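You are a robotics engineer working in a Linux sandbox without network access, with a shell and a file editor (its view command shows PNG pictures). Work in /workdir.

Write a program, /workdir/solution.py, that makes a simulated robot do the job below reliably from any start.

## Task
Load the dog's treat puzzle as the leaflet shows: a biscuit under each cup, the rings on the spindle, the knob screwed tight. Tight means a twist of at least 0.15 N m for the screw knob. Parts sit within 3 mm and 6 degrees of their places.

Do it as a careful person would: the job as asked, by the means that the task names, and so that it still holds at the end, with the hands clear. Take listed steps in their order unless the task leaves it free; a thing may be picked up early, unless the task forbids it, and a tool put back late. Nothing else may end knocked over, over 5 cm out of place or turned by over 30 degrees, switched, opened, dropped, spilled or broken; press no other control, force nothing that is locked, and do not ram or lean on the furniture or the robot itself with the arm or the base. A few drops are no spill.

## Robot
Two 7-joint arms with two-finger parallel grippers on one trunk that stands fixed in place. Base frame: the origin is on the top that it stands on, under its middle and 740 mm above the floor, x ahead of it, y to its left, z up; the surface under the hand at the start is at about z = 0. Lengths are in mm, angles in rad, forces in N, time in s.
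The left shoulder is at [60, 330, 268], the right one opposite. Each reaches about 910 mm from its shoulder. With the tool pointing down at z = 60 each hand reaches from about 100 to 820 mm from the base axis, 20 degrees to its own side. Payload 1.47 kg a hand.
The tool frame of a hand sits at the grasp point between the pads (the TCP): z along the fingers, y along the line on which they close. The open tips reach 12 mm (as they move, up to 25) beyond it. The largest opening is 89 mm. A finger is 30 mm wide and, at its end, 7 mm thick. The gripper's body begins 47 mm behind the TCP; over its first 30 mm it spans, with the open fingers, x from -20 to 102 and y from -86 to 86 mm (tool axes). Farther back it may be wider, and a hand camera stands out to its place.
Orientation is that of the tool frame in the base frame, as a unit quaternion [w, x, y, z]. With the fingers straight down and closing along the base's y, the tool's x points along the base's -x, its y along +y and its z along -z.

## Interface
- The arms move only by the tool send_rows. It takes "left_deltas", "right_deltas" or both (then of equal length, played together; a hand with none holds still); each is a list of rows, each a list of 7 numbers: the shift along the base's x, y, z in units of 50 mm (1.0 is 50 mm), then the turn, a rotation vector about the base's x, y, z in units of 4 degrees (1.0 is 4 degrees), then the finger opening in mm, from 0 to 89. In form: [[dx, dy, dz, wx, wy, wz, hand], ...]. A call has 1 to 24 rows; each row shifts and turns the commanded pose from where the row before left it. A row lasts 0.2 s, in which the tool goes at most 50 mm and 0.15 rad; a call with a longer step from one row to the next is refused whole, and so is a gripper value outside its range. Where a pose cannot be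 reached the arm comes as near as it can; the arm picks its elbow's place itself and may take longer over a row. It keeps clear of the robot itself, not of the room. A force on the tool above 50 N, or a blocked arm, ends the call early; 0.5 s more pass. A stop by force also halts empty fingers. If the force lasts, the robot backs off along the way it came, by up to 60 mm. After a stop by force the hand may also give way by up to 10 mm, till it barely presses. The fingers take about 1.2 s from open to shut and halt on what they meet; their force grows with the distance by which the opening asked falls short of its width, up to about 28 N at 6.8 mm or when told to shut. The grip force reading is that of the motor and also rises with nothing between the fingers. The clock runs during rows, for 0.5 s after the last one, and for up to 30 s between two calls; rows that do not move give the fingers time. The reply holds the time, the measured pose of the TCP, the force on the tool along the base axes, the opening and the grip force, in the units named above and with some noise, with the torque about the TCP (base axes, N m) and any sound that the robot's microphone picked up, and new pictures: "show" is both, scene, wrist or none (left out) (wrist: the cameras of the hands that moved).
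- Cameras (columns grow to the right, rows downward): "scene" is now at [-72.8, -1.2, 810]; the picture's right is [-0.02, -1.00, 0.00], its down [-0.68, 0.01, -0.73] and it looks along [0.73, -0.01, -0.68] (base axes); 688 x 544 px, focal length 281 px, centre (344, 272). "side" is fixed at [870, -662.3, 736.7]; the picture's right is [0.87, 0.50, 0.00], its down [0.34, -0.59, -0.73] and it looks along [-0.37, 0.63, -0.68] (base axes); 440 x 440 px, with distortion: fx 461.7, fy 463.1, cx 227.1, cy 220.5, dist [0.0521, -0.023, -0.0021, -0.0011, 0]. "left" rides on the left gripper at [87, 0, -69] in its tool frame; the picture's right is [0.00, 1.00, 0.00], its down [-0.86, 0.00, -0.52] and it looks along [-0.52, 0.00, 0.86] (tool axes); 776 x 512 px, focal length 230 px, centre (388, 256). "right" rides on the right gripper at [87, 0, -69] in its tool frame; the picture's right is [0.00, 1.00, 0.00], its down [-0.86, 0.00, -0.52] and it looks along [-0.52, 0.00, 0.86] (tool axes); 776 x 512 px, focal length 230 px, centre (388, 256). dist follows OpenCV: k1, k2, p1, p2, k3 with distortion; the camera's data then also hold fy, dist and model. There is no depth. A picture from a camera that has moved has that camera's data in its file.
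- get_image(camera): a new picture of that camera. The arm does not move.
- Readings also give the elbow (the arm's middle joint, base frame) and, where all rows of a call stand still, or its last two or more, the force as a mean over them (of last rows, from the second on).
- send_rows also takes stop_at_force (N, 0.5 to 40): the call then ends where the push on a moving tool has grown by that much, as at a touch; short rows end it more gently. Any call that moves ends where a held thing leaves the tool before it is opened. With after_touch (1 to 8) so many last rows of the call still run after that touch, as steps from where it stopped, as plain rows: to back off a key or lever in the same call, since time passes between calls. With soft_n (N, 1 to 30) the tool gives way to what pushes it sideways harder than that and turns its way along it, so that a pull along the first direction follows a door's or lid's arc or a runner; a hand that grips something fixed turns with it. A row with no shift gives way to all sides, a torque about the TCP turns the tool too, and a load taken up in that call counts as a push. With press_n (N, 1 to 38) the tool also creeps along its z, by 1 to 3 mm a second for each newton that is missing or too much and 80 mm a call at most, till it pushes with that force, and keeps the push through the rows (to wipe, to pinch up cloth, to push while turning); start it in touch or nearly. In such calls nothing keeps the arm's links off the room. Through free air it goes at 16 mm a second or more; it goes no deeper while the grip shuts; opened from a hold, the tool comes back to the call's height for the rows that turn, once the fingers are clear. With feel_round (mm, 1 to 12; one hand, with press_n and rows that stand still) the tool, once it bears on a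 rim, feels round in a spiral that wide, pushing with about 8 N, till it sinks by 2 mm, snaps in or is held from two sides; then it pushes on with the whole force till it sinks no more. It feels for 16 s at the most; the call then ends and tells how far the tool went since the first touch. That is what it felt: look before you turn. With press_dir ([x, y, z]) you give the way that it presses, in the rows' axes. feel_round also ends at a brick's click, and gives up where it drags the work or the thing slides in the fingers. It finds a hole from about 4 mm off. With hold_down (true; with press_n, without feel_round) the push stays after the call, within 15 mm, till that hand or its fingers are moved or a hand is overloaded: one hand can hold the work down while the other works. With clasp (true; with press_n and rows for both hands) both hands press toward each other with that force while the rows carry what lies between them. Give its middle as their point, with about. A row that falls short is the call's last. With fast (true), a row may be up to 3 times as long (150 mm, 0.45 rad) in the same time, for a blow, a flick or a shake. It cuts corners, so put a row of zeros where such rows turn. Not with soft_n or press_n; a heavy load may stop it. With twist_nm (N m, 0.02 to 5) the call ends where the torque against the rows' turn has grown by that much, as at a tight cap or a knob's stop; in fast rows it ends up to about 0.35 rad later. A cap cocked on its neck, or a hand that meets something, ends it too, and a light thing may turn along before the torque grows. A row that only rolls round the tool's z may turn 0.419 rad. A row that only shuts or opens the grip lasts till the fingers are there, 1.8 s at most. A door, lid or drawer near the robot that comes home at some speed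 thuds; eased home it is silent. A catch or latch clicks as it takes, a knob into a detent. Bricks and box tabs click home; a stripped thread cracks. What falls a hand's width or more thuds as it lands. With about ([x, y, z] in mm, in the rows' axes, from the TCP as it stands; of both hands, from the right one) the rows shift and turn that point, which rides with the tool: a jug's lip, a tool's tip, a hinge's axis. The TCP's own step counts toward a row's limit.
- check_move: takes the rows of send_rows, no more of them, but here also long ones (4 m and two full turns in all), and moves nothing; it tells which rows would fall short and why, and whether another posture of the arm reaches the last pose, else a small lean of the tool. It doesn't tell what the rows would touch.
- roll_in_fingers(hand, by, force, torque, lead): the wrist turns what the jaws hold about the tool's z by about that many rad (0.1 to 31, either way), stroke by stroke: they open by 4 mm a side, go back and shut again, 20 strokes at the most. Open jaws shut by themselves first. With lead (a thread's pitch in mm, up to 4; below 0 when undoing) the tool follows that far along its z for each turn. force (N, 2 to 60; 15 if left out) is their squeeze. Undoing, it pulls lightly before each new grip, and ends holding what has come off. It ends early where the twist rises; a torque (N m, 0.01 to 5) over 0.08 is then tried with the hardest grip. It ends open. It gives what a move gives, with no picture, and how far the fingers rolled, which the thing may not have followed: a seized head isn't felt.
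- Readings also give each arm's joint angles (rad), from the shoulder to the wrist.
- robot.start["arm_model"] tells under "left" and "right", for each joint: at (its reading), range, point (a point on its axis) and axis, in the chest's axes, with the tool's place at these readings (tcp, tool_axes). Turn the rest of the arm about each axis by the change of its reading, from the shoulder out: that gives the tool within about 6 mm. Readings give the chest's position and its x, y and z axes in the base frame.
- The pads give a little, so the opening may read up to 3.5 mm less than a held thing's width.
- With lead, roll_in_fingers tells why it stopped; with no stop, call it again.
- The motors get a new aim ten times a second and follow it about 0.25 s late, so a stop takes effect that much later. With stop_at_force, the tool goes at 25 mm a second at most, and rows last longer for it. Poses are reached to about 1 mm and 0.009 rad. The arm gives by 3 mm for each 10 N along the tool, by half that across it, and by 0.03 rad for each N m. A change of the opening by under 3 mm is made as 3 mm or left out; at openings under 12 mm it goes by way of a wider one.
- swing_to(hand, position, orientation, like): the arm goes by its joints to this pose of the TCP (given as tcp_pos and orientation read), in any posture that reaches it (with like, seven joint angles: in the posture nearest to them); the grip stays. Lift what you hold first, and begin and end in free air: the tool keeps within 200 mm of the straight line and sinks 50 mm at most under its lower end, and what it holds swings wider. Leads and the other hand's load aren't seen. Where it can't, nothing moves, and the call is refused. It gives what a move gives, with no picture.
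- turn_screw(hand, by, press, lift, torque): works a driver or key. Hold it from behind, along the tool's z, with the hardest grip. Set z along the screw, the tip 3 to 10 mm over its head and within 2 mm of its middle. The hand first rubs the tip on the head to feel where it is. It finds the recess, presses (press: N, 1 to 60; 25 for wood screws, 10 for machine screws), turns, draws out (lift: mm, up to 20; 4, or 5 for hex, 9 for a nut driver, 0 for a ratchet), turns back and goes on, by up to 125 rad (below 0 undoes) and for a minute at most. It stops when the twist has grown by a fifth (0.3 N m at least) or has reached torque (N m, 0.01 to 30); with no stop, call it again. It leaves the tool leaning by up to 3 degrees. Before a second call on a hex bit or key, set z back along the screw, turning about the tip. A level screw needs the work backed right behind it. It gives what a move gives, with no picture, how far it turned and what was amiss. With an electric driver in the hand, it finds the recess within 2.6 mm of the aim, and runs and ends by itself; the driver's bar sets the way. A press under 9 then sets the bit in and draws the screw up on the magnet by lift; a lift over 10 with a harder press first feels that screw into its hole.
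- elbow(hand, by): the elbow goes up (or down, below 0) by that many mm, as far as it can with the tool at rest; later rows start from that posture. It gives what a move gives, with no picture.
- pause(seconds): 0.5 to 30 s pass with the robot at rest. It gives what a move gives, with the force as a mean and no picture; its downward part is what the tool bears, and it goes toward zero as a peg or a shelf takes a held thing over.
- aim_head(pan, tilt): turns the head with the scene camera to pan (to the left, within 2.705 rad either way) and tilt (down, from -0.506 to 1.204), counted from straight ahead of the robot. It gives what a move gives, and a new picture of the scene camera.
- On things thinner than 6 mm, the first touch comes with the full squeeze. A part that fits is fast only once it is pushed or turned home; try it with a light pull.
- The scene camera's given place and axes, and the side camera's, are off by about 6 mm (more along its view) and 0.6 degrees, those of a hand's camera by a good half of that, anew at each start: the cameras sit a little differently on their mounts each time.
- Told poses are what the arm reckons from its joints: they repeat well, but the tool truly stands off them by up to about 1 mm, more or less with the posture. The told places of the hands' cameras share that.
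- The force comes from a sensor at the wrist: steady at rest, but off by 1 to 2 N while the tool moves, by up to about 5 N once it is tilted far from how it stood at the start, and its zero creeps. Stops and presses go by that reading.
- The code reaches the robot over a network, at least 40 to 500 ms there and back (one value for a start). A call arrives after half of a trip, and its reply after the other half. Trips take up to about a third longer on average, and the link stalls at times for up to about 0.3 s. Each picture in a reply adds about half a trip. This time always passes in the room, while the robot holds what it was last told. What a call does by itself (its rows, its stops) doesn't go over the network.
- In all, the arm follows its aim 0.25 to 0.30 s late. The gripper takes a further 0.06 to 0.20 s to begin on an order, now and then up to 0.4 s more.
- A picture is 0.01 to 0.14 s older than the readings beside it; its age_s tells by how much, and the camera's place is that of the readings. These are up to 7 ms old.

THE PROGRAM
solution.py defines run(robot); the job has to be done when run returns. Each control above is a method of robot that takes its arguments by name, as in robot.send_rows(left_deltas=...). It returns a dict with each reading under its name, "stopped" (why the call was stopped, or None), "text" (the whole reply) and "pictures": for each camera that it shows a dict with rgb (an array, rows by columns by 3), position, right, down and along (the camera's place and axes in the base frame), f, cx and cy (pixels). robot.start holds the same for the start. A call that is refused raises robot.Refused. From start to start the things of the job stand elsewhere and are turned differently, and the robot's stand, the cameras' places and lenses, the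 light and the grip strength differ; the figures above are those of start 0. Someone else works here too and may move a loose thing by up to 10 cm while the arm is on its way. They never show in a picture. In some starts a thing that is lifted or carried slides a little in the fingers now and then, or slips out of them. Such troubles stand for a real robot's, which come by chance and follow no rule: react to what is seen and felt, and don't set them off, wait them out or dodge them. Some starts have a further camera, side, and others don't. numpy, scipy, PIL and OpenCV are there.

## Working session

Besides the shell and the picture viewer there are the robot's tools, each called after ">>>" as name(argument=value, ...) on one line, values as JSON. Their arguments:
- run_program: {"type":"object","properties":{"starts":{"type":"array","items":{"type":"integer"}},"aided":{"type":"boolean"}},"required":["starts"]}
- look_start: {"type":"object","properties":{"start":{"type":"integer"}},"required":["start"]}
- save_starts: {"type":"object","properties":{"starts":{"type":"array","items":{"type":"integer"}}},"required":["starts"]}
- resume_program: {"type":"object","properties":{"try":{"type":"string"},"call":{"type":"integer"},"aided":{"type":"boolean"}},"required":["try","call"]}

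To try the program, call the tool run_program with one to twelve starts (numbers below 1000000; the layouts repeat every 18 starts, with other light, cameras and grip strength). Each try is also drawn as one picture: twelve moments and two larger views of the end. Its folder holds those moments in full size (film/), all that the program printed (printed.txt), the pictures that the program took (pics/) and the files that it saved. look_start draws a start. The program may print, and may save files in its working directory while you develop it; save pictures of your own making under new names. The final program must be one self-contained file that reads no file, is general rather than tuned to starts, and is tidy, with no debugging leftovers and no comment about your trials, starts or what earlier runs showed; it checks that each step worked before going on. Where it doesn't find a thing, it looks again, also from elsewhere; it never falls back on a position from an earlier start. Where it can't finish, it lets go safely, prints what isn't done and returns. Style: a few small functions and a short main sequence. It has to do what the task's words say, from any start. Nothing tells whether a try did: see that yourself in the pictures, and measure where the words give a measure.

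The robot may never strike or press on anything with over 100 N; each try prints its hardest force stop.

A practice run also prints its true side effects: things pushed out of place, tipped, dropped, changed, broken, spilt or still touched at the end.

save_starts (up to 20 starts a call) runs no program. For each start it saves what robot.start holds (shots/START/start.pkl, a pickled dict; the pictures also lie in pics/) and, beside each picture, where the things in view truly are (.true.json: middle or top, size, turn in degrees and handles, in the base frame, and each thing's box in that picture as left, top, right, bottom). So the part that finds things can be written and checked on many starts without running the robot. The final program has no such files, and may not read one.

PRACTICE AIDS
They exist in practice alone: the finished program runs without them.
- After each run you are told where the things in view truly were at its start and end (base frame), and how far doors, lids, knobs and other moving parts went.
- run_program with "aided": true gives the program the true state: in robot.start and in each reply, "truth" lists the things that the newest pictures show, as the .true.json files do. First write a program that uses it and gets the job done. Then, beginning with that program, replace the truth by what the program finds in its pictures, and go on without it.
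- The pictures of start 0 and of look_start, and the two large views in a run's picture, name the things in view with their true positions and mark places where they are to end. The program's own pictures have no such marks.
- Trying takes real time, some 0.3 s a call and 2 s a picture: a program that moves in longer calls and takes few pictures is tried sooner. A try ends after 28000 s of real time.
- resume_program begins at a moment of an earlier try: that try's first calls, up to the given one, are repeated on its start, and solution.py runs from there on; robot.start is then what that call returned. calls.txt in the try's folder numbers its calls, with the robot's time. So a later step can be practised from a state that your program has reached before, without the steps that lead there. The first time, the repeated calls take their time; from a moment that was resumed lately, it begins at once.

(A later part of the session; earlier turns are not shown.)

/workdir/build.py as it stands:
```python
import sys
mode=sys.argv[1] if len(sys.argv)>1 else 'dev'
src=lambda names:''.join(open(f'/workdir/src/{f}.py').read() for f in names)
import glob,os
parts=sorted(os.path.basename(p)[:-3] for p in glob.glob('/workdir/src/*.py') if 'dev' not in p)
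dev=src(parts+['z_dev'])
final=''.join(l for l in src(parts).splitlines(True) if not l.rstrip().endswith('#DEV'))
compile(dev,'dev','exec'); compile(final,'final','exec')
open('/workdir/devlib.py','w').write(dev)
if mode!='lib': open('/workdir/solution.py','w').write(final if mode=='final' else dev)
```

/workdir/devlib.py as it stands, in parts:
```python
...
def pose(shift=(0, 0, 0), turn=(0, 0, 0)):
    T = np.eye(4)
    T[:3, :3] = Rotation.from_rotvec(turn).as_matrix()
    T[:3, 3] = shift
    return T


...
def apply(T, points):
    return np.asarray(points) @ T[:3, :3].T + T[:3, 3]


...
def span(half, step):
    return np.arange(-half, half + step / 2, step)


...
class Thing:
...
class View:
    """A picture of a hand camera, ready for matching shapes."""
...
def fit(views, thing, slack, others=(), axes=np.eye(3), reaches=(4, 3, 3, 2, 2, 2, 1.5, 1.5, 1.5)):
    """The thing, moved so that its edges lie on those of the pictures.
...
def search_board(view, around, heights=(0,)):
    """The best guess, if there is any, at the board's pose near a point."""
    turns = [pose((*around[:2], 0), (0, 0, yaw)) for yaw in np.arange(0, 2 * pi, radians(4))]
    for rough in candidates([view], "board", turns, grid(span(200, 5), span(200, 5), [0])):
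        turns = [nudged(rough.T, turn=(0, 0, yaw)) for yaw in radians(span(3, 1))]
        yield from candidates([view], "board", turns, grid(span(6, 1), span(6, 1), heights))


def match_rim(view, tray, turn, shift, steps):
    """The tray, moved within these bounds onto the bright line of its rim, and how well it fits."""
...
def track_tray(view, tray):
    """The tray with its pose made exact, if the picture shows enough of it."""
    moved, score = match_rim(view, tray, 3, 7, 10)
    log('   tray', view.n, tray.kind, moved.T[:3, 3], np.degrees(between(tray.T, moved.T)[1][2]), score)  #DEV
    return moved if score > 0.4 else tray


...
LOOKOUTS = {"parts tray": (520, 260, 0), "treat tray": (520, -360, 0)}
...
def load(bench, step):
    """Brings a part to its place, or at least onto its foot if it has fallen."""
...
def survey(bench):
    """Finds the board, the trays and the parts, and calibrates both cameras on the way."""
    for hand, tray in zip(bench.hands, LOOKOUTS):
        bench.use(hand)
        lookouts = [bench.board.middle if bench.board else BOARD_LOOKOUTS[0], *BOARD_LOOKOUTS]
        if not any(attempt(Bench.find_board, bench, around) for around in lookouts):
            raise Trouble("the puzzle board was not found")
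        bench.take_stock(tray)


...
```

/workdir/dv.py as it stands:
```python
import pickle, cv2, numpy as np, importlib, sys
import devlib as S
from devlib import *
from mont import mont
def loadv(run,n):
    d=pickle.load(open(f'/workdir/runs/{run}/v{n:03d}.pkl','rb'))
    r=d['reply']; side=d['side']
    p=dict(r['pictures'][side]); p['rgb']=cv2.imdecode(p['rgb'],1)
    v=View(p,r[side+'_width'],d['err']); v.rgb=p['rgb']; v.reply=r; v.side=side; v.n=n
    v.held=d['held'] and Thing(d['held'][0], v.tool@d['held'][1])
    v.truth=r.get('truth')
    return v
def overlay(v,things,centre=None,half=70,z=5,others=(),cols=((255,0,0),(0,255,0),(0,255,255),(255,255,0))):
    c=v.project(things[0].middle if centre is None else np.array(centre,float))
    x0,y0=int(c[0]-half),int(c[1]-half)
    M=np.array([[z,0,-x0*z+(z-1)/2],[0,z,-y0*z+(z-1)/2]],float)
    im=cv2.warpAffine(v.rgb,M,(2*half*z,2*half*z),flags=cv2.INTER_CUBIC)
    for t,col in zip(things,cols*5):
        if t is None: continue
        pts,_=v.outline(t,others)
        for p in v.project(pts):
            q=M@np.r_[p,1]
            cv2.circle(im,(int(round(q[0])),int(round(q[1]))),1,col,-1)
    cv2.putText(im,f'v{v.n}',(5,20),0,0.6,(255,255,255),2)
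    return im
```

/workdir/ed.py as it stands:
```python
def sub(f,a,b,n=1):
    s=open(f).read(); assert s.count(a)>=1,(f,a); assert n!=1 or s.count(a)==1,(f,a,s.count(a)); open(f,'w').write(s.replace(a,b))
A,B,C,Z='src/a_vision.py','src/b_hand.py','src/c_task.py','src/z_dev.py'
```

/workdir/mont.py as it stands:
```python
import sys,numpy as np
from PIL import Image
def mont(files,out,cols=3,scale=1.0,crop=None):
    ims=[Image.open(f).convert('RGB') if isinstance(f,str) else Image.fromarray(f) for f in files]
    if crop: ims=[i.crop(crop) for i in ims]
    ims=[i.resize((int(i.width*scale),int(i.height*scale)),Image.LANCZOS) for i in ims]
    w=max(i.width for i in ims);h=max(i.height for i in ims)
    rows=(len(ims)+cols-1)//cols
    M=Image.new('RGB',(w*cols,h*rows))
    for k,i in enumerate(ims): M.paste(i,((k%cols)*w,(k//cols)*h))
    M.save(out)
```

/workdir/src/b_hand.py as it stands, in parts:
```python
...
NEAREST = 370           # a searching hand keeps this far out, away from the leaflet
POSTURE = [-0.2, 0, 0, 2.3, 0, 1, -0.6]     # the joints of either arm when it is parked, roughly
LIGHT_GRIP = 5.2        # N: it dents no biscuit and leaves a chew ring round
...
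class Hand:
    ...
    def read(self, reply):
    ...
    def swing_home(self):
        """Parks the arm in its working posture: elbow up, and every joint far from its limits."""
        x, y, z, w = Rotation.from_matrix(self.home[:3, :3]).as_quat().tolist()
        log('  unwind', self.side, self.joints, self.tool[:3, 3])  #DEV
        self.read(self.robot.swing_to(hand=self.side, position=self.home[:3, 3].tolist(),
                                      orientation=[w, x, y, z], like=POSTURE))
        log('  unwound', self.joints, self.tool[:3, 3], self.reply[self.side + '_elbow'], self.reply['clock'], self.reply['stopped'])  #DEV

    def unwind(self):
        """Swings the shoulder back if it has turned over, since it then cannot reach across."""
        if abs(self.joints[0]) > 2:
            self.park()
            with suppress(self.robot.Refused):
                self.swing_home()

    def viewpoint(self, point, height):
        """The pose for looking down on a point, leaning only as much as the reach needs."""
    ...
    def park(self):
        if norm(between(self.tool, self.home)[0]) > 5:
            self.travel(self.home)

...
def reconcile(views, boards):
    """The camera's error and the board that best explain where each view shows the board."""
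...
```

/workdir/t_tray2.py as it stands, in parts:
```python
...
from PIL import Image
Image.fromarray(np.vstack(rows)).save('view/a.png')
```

```bash
cd /workdir && for d in runs/031_*; do echo $d; grep "unw\|REFUS" $d/log.txt; done; tail -5 runs/031_start205/log.txt
```

```text
runs/031_start12
  unwind right [1.07 -0.59 -0.42 2.20 -0.23 1.49 -2.41] [347.00 -180.70 338.40]
  unwound [-0.23 -0.29 -0.01 2.34 -0.00 1.10 -0.59] [429.80 -420.30 230.10] (25.90 -323.00 564.00) 3.00 None
  unwind left [0.07 0.08 0.40 1.89 -0.04 1.17 -2.65] [504.50 108.20 247.20]
  unwound [-0.27 -0.30 0.02 2.34 0.01 1.10 -0.60] [429.80 420.20 230.50] (26.00 319.00 564.00) 6.20 None
runs/031_start205
  unwind right [-1.01 -0.62 0.79 2.24 0.44 1.39 2.73] [419.90 -329.90 286.50]
  unwound [-0.24 -0.30 0.01 2.34 0.00 1.10 -0.59] [430.10 -419.80 229.90] (24.90 -321.10 563.00) 4.60 None
  unwind left [0.76 -0.28 -0.11 2.09 -0.03 1.33 -2.48] [379.60 95.80 312.30]
  unwound [-0.21 -0.30 -0.02 2.34 -0.01 1.10 -0.58] [430.00 420.60 230.10] (25.10 323.00 564.10) 7.70 None
runs/031_start29
  unwind right [1.07 -0.69 -0.43 2.21 -0.27 1.57 -2.41] [331.50 -207.40 353.00]
  unwound [-0.23 -0.30 -0.01 2.34 -0.00 1.10 -0.58] [430.30 -420.30 229.60] (24.80 -322.90 564.10) 3.00 None
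  unwind left [0.57 -0.17 0.12 1.95 0.02 1.37 -2.46] [387.60 52.50 324.70]
  unwound [-0.19 -0.30 -0.04 2.34 -0.01 1.10 -0.58] [430.00 420.40 230.20] (25.00 325.90 564.10) 6.20 None
runs/031_start301
  unwind right [1.07 -0.68 -0.43 2.21 -0.27 1.57 -2.41] [333.10 -206.60 353.50]
  unwound [-0.23 -0.30 -0.01 2.34 0.00 1.10 -0.59] [429.80 -420.50 229.80] (25.00 -321.90 563.10) 3.00 None
  unwind left [1.07 -0.39 -0.39 2.09 -0.15 1.43 -2.42] [371.20 125.70 336.60]
  unwound [-0.22 -0.29 -0.02 2.34 -0.01 1.10 -0.58] [430.10 420.10 229.50] (25.00 324.00 563.90) 6.10 None
runs/031_start302
  unwind right [1.99 -0.76 -1.54 1.76 -0.76 1.46 -2.57] [574.30 -309.40 252.60]
  unwound [-0.23 -0.29 -0.01 2.34 -0.00 1.10 -0.58] [429.40 -420.50 229.10] (26.10 -323.00 564.00) 3.40 None
  unwind left [0.71 -0.12 -0.20 2.02 -0.03 1.24 -2.62] [448.10 116.70 282.20]
  unwound [-0.22 -0.30 -0.02 2.34 -0.01 1.10 -0.58] [429.80 420.20 230.10] (25.00 322.90 563.90) 6.50 None
runs/031_start32
  unwind right [1.34 -0.65 -0.78 2.16 -0.44 1.49 -2.42] [401.80 -228.60 318.60]
  unwound [-0.24 -0.29 -0.00 2.34 -0.00 1.10 -0.58] [430.10 -420.40 229.60] (26.00 -321.90 564.20) 3.00 None
  unwind left [0.05 0.31 0.52 1.57 -0.15 1.31 -2.56] [554.00 73.80 270.30]
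  unwound [-0.25 -0.29 0.01 2.34 0.01 1.10 -0.59] [430.20 420.00 230.20] (26.00 320.90 563.90) 6.10 None
right_joint angles: [-0.244, -0.298, 0.005, 2.342, 0.003, 1.096, -0.586]
right_elbow: [24.9, -321.1, 563.0]
chest position: [0.0, 0.2, 268.1]
chest axes: [[1.0, 0.0, 0.0], [0.0, 1.0, 0.0], [0.0, 0.0, 1.0]]
head pan, tilt: [-0.012, 0.894]
```

View /workdir/runs/031_start205/film.png

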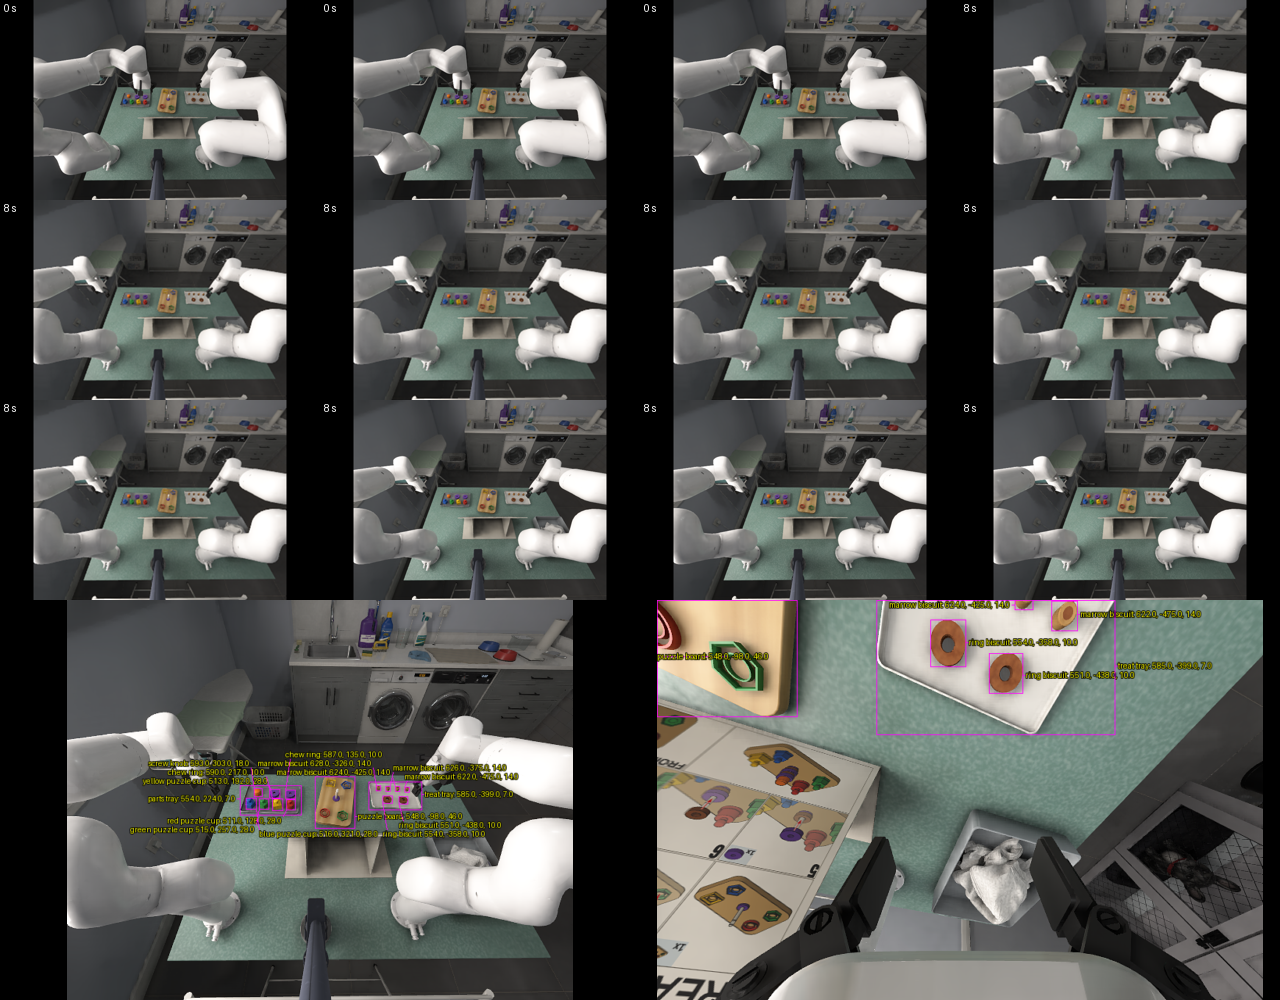

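```bash
cd /workdir && python3 - <<'E'
from ed import *
sub(B,'''        self.read(self.robot.swing_to(hand=self.side, position=self.home[:3, 3].tolist(),
                                      orientation=[w, x, y, z], like=POSTURE))
''','''        with suppress(self.robot.Refused):
            self.read(self.robot.swing_to(hand=self.side, position=self.home[:3, 3].tolist(),
                                          orientation=[w, x, y, z], like=POSTURE))
''')
sub(B,'''            self.park()
            with suppress(self.robot.Refused):
                self.swing_home()
''','''            self.park()
            self.swing_home()
''')
sub(B,"POSTURE = [-0.2, 0, 0, 2.3, 0, 1, -0.6]     # the joints of either arm when it is parked, roughly","POSTURE = [-0.2, -0.3, 0, 2.3, 0, 1.1, -0.6]    # the joint angles of either arm, parked")
sub(C,'''    for hand, tray in zip(bench.hands, LOOKOUTS):
''','''    for hand in reversed(bench.hands):
        hand.swing_home()
    for hand, tray in zip(bench.hands, LOOKOUTS):
''')
E
python3 build.py
```

```text
(no output)
```

>>> run_program(starts=[207,205], aided=true)

```text
start 207: the program ran to its end; ended at 1070 s after 422 calls; force stops 0; side effects: none; picture: runs/032_start207/film.png
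truly, at the start (base frame, mm): puzzle board middle [473.0, -93.0, 46.0], turned 171.0 degrees; marrow biscuit middle [532.0, -428.0, 14.0], turned 93.0 degrees; red puzzle cup middle [426.0, 89.0, 24.0], turned 172.0 degrees; marrow biscuit middle [529.0, -378.0, 14.0], turned 93.0 degrees; yellow puzzle cup middle [467.0, 241.0, 28.0], turned 114.0 degrees; marrow biscuit middle [526.0, -329.0, 14.0], turned 93.0 degrees; green puzzle cup middle [462.0, 306.0, 28.0], turned 79.0 degrees; marrow biscuit middle [523.0, -279.0, 14.0], turned 93.0 degrees; blue puzzle cup middle [455.0, 369.0, 28.0], turned 119.0 degrees; ring biscuit middle [458.0, -398.0, 10.0], turned 93.0 degrees; chew ring middle [456.0, 163.0, 10.0], turned 8.0 degrees; ring biscuit middle [453.0, -318.0, 10.0], turned 93.0 degrees; chew ring middle [541.0, 273.0, 10.0], turned 94.0 degrees; screw knob middle [535.0, 359.0, 18.0], turned 94.0 degrees; parts tray middle [504.0, 277.0, 7.0], turned 94.0 degrees; treat tray middle [487.0, -356.0, 7.0], turned 93.0 degrees
truly, at the end (base frame, mm): puzzle board middle [472.0, -93.0, 46.0], turned 171.0 degrees; marrow biscuit middle [576.0, -67.0, 31.0], turned 159.0 degrees; red puzzle cup middle [563.0, -150.0, 45.0], turned 148.0 degrees; marrow biscuit middle [383.0, -36.0, 31.0], turned 145.0 degrees; yellow puzzle cup middle [369.0, -119.0, 45.0], turned 81.0 degrees; marrow biscuit middle [370.0, -119.0, 31.0], turned 129.0 degrees; green puzzle cup middle [576.0, -67.0, 45.0], turned 52.0 degrees; marrow biscuit middle [563.0, -150.0, 31.0], turned 114.0 degrees; blue puzzle cup middle [380.0, -37.0, 45.0], turned 99.0 degrees; ring biscuit middle [473.0, -93.0, 57.0], turned 129.0 degrees; chew ring middle [473.0, -93.0, 69.0], turned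 -93.0 degrees; ring biscuit middle [473.0, -93.0, 33.0], turned 114.0 degrees; chew ring middle [473.0, -93.0, 45.0], turned 55.0 degrees; screw knob middle [472.0, -93.0, 89.0], turned 30.0 degrees; treat tray middle [488.0, -358.0, 7.0], turned 93.0 degrees; parts tray middle [504.0, 277.0, 7.0], turned 94.0 degrees
The puzzle is loaded and its knob is tight.

start 205: the program ran to its end; ended at 1044 s after 420 calls; force stops 0; side effects: none; picture: runs/032_start205/film.png
truly, at the start (base frame, mm): puzzle board middle [548.0, -98.0, 46.0], turned -10.0 degrees; marrow biscuit middle [622.0, -475.0, 14.0], turned 88.0 degrees; red puzzle cup middle [511.0, 128.0, 28.0], turned 88.0 degrees; marrow biscuit middle [624.0, -425.0, 14.0], turned 88.0 degrees; yellow puzzle cup middle [513.0, 192.0, 28.0], turned 108.0 degrees; marrow biscuit middle [626.0, -375.0, 14.0], turned 88.0 degrees; green puzzle cup middle [515.0, 257.0, 28.0], turned 73.0 degrees; marrow biscuit middle [628.0, -326.0, 14.0], turned 88.0 degrees; blue puzzle cup middle [516.0, 321.0, 28.0], turned 113.0 degrees; ring biscuit middle [551.0, -438.0, 10.0], turned 88.0 degrees; chew ring middle [587.0, 135.0, 10.0], turned 88.0 degrees; ring biscuit middle [554.0, -358.0, 10.0], turned 88.0 degrees; chew ring middle [590.0, 217.0, 10.0], turned 88.0 degrees; screw knob middle [593.0, 303.0, 18.0], turned 88.0 degrees; leaflet middle [265.0, -87.0, 133.0], turned 90.0 degrees; treat tray middle [585.0, -399.0, 7.0], turned 88.0 degrees
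truly, at the end (base frame, mm): puzzle board middle [547.0, -98.0, 46.0], turned -10.0 degrees; marrow biscuit middle [652.0, -74.0, 31.0], turned 167.0 degrees; red puzzle cup middle [459.0, -39.0, 45.0], turned 93.0 degrees; marrow biscuit middle [444.0, -121.0, 31.0], turned 168.0 degrees; yellow puzzle cup middle [651.0, -74.0, 45.0], turned 80.0 degrees; marrow biscuit middle [637.0, -157.0, 31.0], turned 107.0 degrees; green puzzle cup middle [444.0, -121.0, 45.0], turned 49.0 degrees; marrow biscuit middle [458.0, -38.0, 31.0], turned 78.0 degrees; blue puzzle cup middle [634.0, -155.0, 45.0], turned 62.0 degrees; ring biscuit middle [548.0, -97.0, 57.0], turned 122.0 degrees; chew ring middle [548.0, -98.0, 45.0], turned 93.0 degrees; ring biscuit middle [548.0, -97.0, 33.0], turned 122.0 degrees; chew ring middle [548.0, -98.0, 69.0], turned 47.0 degrees; screw knob middle [547.0, -98.0, 89.0], turned 27.0 degrees; treat tray middle [585.0, -399.0, 7.0], turned 88.0 degrees; parts tray middle [554.0, 224.0, 7.0], turned 88.0 degrees
The puzzle is loaded and its knob is tight.
```

```bash
cd /workdir && grep "tray" runs/032_start207/log.txt | cut -c1-120; grep -A14 "STEP chew ring" runs/032_start207/log.txt | cut -c1-190 | head -60; ls runs/029_start207/pics/*.png | xargs -n1 basename | tr '\n' ' '; cat runs/029_start207/pics/413_left.json
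```

```text
   tray v5 parts tray [504.00 276.00 0.00] 0.00 0.93
   tray v10 treat tray [487.30 -356.00 0.00] 1.50 0.98
   tray v11 treat tray [487.30 -355.30 0.00] -0.50 0.97
   tray v18 treat tray [488.00 -356.00 0.00] 0.00 0.91
   tray v25 treat tray [487.30 -356.00 0.00] 0.00 0.93
   tray v33 treat tray [488.00 -356.00 0.00] 0.00 0.91
   tray v55 parts tray [504.00 276.00 0.00] 0.00 0.95
   tray v63 parts tray [504.00 276.00 0.00] 0.00 0.96
   tray v70 parts tray [504.00 276.00 0.00] 0.00 0.94
   tray v78 treat tray [487.30 -356.00 0.00] 0.00 0.97
   tray v86 parts tray [504.70 276.00 0.00] 0.00 0.90
   tray v93 treat tray [487.30 -356.70 0.00] 0.00 0.96
   tray v101 parts tray [504.00 276.00 0.00] 0.00 0.97
   tray v108 parts tray [503.30 276.70 0.00] 0.00 0.90
STEP chew ring (0 0 38.50) 0 t 571.10 j1 (-0.04 0.24)
   locate (v86 v87) chew ring [540.78 272.21 9.40] moved [0.18 -0.06 0.34] tilt 0.30 like 0.86 TRUE [0.22 0.79 0.60] tilt 0
   tray v86 parts tray [504.70 276.00 0.00] 0.00 0.90
  plan 0.11 left [175.00 0.00] (0.00 14.00 0.00) gap 16.81 end 
  pre v88 [540.83 272.26 3.70] [0.02 0.07 0.26] like 0.86 TRUE [0.17 0.74 0.30] tilt 0
   squeeze 46.60 48.50 5.20
  grip 48.50 5.20 [0.14 -0.00 25.02] (0.10 0.10 0.70)
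   held v89 [-0.03 -0.15 -0.23] [0.10 0.25 -0.01] like 0.77 0.77 w 48.50 5.50 TRUE [-1.22 -1.05 -0.36] tilt 0
   board v89 [473.35 -94.57 0.05] [-0.01 -0.03 0.04] like 0.88
   off [0.18 0.07 -9.50] [-0.07 0.01 -0.00]
   held v90 [-0.03 -0.16 -0.25] [0.12 0.18 -0.01] like 0.78 0.78 w 48.50 5.30 TRUE [-0.82 -0.97 -0.51] tilt 0
   board v90 [473.21 -94.38 -0.09] [-0.00 -0.03 -0.04] like 0.89
   off [0.26 -0.08 -0.48] [-0.10 -0.01 0.00]
   stop stopped in row 3 (left hand): the force on the tool changed by as much as was asked; the c [472.73 -94.30 63.61] (-0.30 -0.10 0.60)
  insert gap 0.18 [0.36 0.02 -0.18] (-0.30 -0.10 0.60) 49.20 8.40
--
STEP chew ring (0 0 62.50) 0 t 692.90 j1 (-0.04 0.27)
   locate (v101 v102) chew ring [455.59 161.59 9.43] moved [0.83 0.10 0.85] tilt 0.47 like 0.85 TRUE [0.41 1.41 0.57] tilt 0
   tray v101 parts tray [504.00 276.00 0.00] 0.00 0.97
  plan 8.79 left [230.00 0.00] (15.00 7.00 0.00) gap 1.55 end 
  pre v103 [455.52 161.61 3.35] [-0.10 0.06 -0.12] like 0.84 TRUE [0.48 1.39 0.65] tilt 0
   squeeze 46.60 48.00 3.70
  grip 48.00 3.70 [-14.49 -0.00 24.14] (-0.60 0.20 0.00)
   held v104 [-0.02 0.00 -1.59] [-0.00 -0.60 -0.00] like 0.79 0.79 w 48.00 3.90 TRUE [-1.57 -0.33 -0.69] tilt 1
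   board v104 [473.36 -94.20 0.11] [0.00 -0.02 -0.02] like 0.86
   off [0.55 -0.68 -11.65] [-0.31 0.06 -0.00]
   held v105 [-0.01 -0.00 -0.11] [-0.00 -0.26 -0.00] like 0.80 0.80 w 48.00 4.40 TRUE [-1.47 -1.24 0.71] tilt 1
   board v105 [473.24 -94.20 -0.12] [0.02 -0.04 0.00] like 0.85
   off [0.20 -0.22 -0.70] [-0.26 0.09 -0.00]
   stop stopped in row 7 (left hand): the force on the tool changed by as much as was asked; the c [482.94 -105.65 85.90] (-0.40 -0.10 0.80)
  insert gap 0.90 [-0.30 0.58 -0.90] (-0.40 -0.10 0.80) 48.50 5.50
000_left.png 000_right.png 000_scene.png 000_side.png 004_left.png 007_left.png 010_left.png 013_left.png 016_left.png 021_right.png 025_right.png 028_right.png 032_right.png 036_right.png 040_right.png 042_right.png 047_right.png 054_right.png 058_right.png 064_right.png 067_right.png 069_right.png 072_right.png 076_right.png 083_right.png 086_right.png 092_right.png 095_right.png 097_right.png 100_right.png 103_right.png 111_right.png 114_right.png 116_right.png 122_right.png 124_right.png 127_right.png 129_right.png 132_right.png 139_right.png 143_right.png 145_right.png 147_right.png 154_right.png 156_right.png 158_right.png 160_right.png 163_right.png 165_right.png 167_right.png 169_right.png 173_left.png 175_left.png 179_right.png 181_right.png 184_right.png 190_right.png 193_right.png 199_right.png 201_right.png 204_left.png 206_left.png 210_left.png 215_left.png 219_left.png 224_left.png 226_left.png 228_left.png 230_left.png 234_left.png 239_left.png 243_left.png 248_left.png 250_left.png 252_left.png 254_left.png 258_left.png 263_left.png 266_left.png 269_left.png 271_left.png 276_left.png 278_left.png 281_right.png 284_right.png 287_right.png 293_right.png 296_right.png 304_right.png 306_right.png 309_left.png 311_left.png 315_left.png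 319_left.png 321_left.png 323_left.png 325_left.png 327_left.png 330_left.png 333_right.png 335_right.png 338_right.png 343_right.png 345_right.png 347_right.png 349_right.png 352_left.png 354_left.png 358_left.png 362_left.png 364_left.png 366_left.png 368_left.png 370_left.png 372_left.png 376_left.png 380_left.png 382_left.png 384_left.png 386_left.png 388_left.png 390_left.png 394_left.png 398_left.png 400_left.png 402_left.png 404_left.png 406_left.png 408_left.png 413_left.png 418_left.png 420_left.png 422_left.png 424_left.png 426_left.png 428_left.png 431_left.png 436_left.png 438_left.png 440_left.png 442_left.png 444_left.png 446_left.png 449_left.png 454_left.png 456_left.png 458_left.png 460_left.png {"position": [467.6, 121.1, 161.0], "right": [-0.9658, -0.2592, -0.0002], "down": [-0.2588, 0.9643, 0.0551], "along": [-0.0141, 0.0533, -0.9985], "f": 229.6, "cx": 388.0, "cy": 256.0, "age_s": 0.015}
```

```bash
cd /workdir && python3 build.py lib && cat > t13.py <<'E'
import json
from dv import *
R='runs/029_start207/pics/'
def lv(n,w=88.8,err=np.eye(4)):
    p=json.load(open(f'{R}{n:03d}_left.json')); p['rgb']=cv2.imread(f'{R}{n:03d}_left.png')[...,::-1].copy()
    v=View(p,w,err); v.rgb=p['rgb']; v.n=n; return v
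views=[lv(n) for n in (4,7,10,13)]
around=(500,-50,0); boards=[]
for v in views:
    for rough in search_board(v,around,span(10,2)):
        b=fit([v],rough,(10,10,10,1,1,3)); boards.append(b); around=b.T[:3,3]
for _ in range(3):
    err,board=reconcile(views,boards)
    for v in views: v.camera=v.told@err
    boards=[fit([v],board,(3,3,3,.5,.5,1)) for v in views]
v=lv(16,err=err)
tray,score=match_rim(v,Thing('parts tray',pose(LOOKOUTS['parts tray'])),90,120,30); print(tray.T[:3,3],np.degrees(np.arctan2(tray.T[1,0],tray.T[0,0])),score)
tray=track_tray(v,tray)
for n in (173,204,228,252,309,325,352,368,386,404,422,440):
    tray=track_tray(lv(n,50,err),tray)
ims=[]
for n in (315,330,358,376,394,413,431,449):
    v=lv(n,60,err); T=v.tool
    yaw=np.degrees(np.arctan2(-T[0,1],T[1,1]))%360
    ring=fit([v],Thing('chew ring',pose((456,162,3.5))),(3,3,1,.1,.1,1))
    print(n,T[:3,3].round(1),yaw.round(),np.degrees(np.arccos(-T[2,2])).round(),ring.T[:3,3], apply(inv(T),ring.T[:3,3]).round(1))
    ims.append(overlay(v,[ring,tray],half=100,z=2))
cv2.imwrite('view/a.png',np.vstack([np.hstack(ims[:4]),np.hstack(ims[4:])])[...,::-1])
pickle.dump((err,board.T,tray.T),open('s207.pkl','wb'))
E
python3 t13.py
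```

```text
calibrated [-1.14 0.14 -2.27] [-0.17 0.17 0.14] board [473.34 -94.44] 171.15 rms [0.04 0.13 0.13 0.14]
calibrated [-1.15 0.14 -2.27] [-0.17 0.17 0.13] board [473.34 -94.44] 171.16 rms [0.04 0.12 0.13 0.13]
calibrated [-1.15 0.14 -2.27] [-0.17 0.17 0.13] board [473.34 -94.44] 171.16 rms [0.04 0.12 0.13 0.13]
[504. 276.   0.] -86.0 0.9946007225662767
   tray 16 parts tray [503.30 276.00 0.00] 0.50 0.90
   tray 173 parts tray [504.00 276.00 0.00] 0.00 0.93
   tray 204 parts tray [504.00 276.00 0.00] 0.00 0.96
   tray 228 parts tray [504.70 276.00 0.00] 0.00 0.96
   tray 252 parts tray [504.70 276.00 0.00] 0.00 0.92
   tray 309 parts tray [504.00 276.00 0.00] 0.00 0.98
   tray 325 parts tray [502.60 276.00 0.00] 0.00 0.81
   tray 352 parts tray [504.00 276.00 0.00] 0.00 0.96
   tray 368 parts tray [502.60 275.30 0.00] 0.00 0.84
   tray 386 parts tray [502.60 276.00 0.00] 0.00 0.82
   tray 404 parts tray [503.30 276.70 0.00] 0.00 0.80
   tray 422 parts tray [503.30 276.70 0.00] 0.00 0.68
   tray 440 parts tray [504.00 276.00 0.00] 0.00 0.65
315 [466.  172.5  53.7] 230.0 0.0 [455.65 161.39   3.89] [-15.2  -0.8  49.8]
330 [456.3 117.  150. ] 152.0 0.0 [455.3  161.78   3.59] [-22.2 -37.9 146.6]
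358 [452.3 163.7  58.6] 150.0 20.0 [455.22 161.78   3.83] [-15.5  -0.   52.7]
376 [455.  164.5  58.2] 105.0 28.0 [455.42 161.83   3.49] [-23.3   0.   49.6]
394 [449.3 164.1  57.6] 160.0 28.0 [455.66 161.66   3.7 ] [-19.3   0.2  50.7]
413 [456.1 163.9  59.8] 105.0 28.0 [455.9  161.97   3.45] [-24.9   0.7  50.6]
431 [454.5 159.3  58.9] 215.0 28.0 [456.27 161.44   3.59] [-23.3  -0.7  50.2]
449 [450.4 164.1  57.9] 160.0 28.0 [456.23 162.04   3.76] [-20.1  -0.3  50.7]
```

View /workdir/view/a.png

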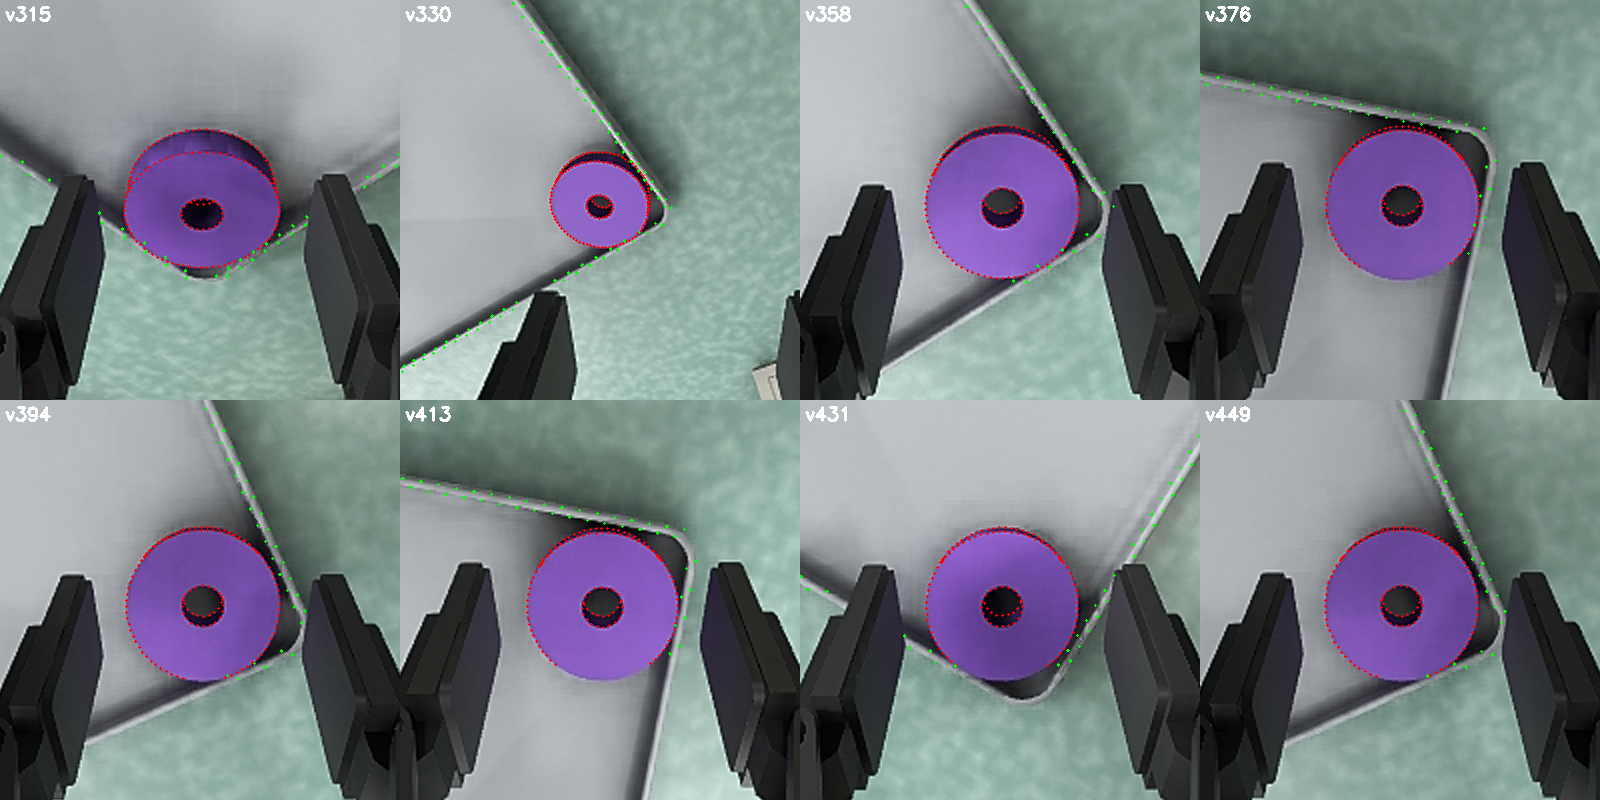

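```bash
cd /workdir && sed -n 265,345p runs/029_start207/calls.txt | tr '\n' ';'; grep -A32 "STEP chew ring (0 0 62" runs/032_start207/log.txt | head -0; grep -h "plan " runs/02[57]_*/log.txt | awk '{for(i=1;i<=NF;i++) if($i=="gap" && $(i+1)<3.5) print}' | head -40
```

```text
265 594.0 s send_rows;266 595.9 s send_rows;267 596.8 s send_rows;268 602.1 s send_rows;269 607.5 s send_rows;270 608.5 s send_rows;271 610.0 s send_rows;272 614.4 s send_rows;273 618.4 s send_rows;274 619.4 s send_rows;275 621.4 s send_rows;276 622.4 s send_rows;277 625.4 s send_rows;278 626.4 s send_rows;279 628.3 s send_rows;280 629.3 s send_rows;281 633.4 s send_rows;282 634.4 s send_rows;283 636.4 s send_rows;284 637.4 s send_rows;285 642.3 s send_rows;286 646.3 s send_rows;287 647.3 s send_rows;288 649.3 s send_rows;289 650.3 s send_rows;290 652.9 s send_rows;291 658.3 s send_rows;292 659.3 s send_rows;293 660.8 s send_rows;294 664.9 s send_rows;295 667.9 s send_rows;296 668.9 s send_rows;297 671.6 s send_rows;298 672.6 s send_rows;299 676.5 s send_rows;300 677.4 s send_rows;301 680.3 s send_rows;302 682.1 s send_rows;303 687.4 s send_rows;304 690.4 s send_rows;305 692.1 s send_rows;306 694.1 s send_rows;307 695.0 s send_rows;308 698.4 s send_rows;309 703.7 s send_rows;310 704.8 s send_rows;311 706.3 s send_rows;312 710.5 s send_rows;313 713.4 s send_rows;314 714.5 s send_rows;315 716.4 s send_rows;316 717.4 s send_rows;317 720.5 s send_rows;318 721.5 s send_rows;319 723.5 s send_rows;320 724.5 s send_rows;321 728.8 s send_rows;322 729.8 s send_rows;323 731.7 s send_rows;324 732.7 s send_rows;325 737.4 s send_rows;326 742.8 s send_rows;327 743.8 s send_rows;328 745.2 s send_rows;329 749.7 s send_rows;330 752.7 s send_rows;331 753.7 s send_rows;332 755.8 s send_rows;333 756.8 s send_rows;334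 759.9 s send_rows;335 760.9 s send_rows;336 763.7 s send_rows;337 765.5 s send_rows;338 769.7 s send_rows;339 770.7 s send_rows;340 772.6 s send_rows;341 773.7 s send_rows;342 777.2 s send_rows;343 782.6 s send_rows;344 783.7 s send_rows;345 785.2 s send_rows;
```

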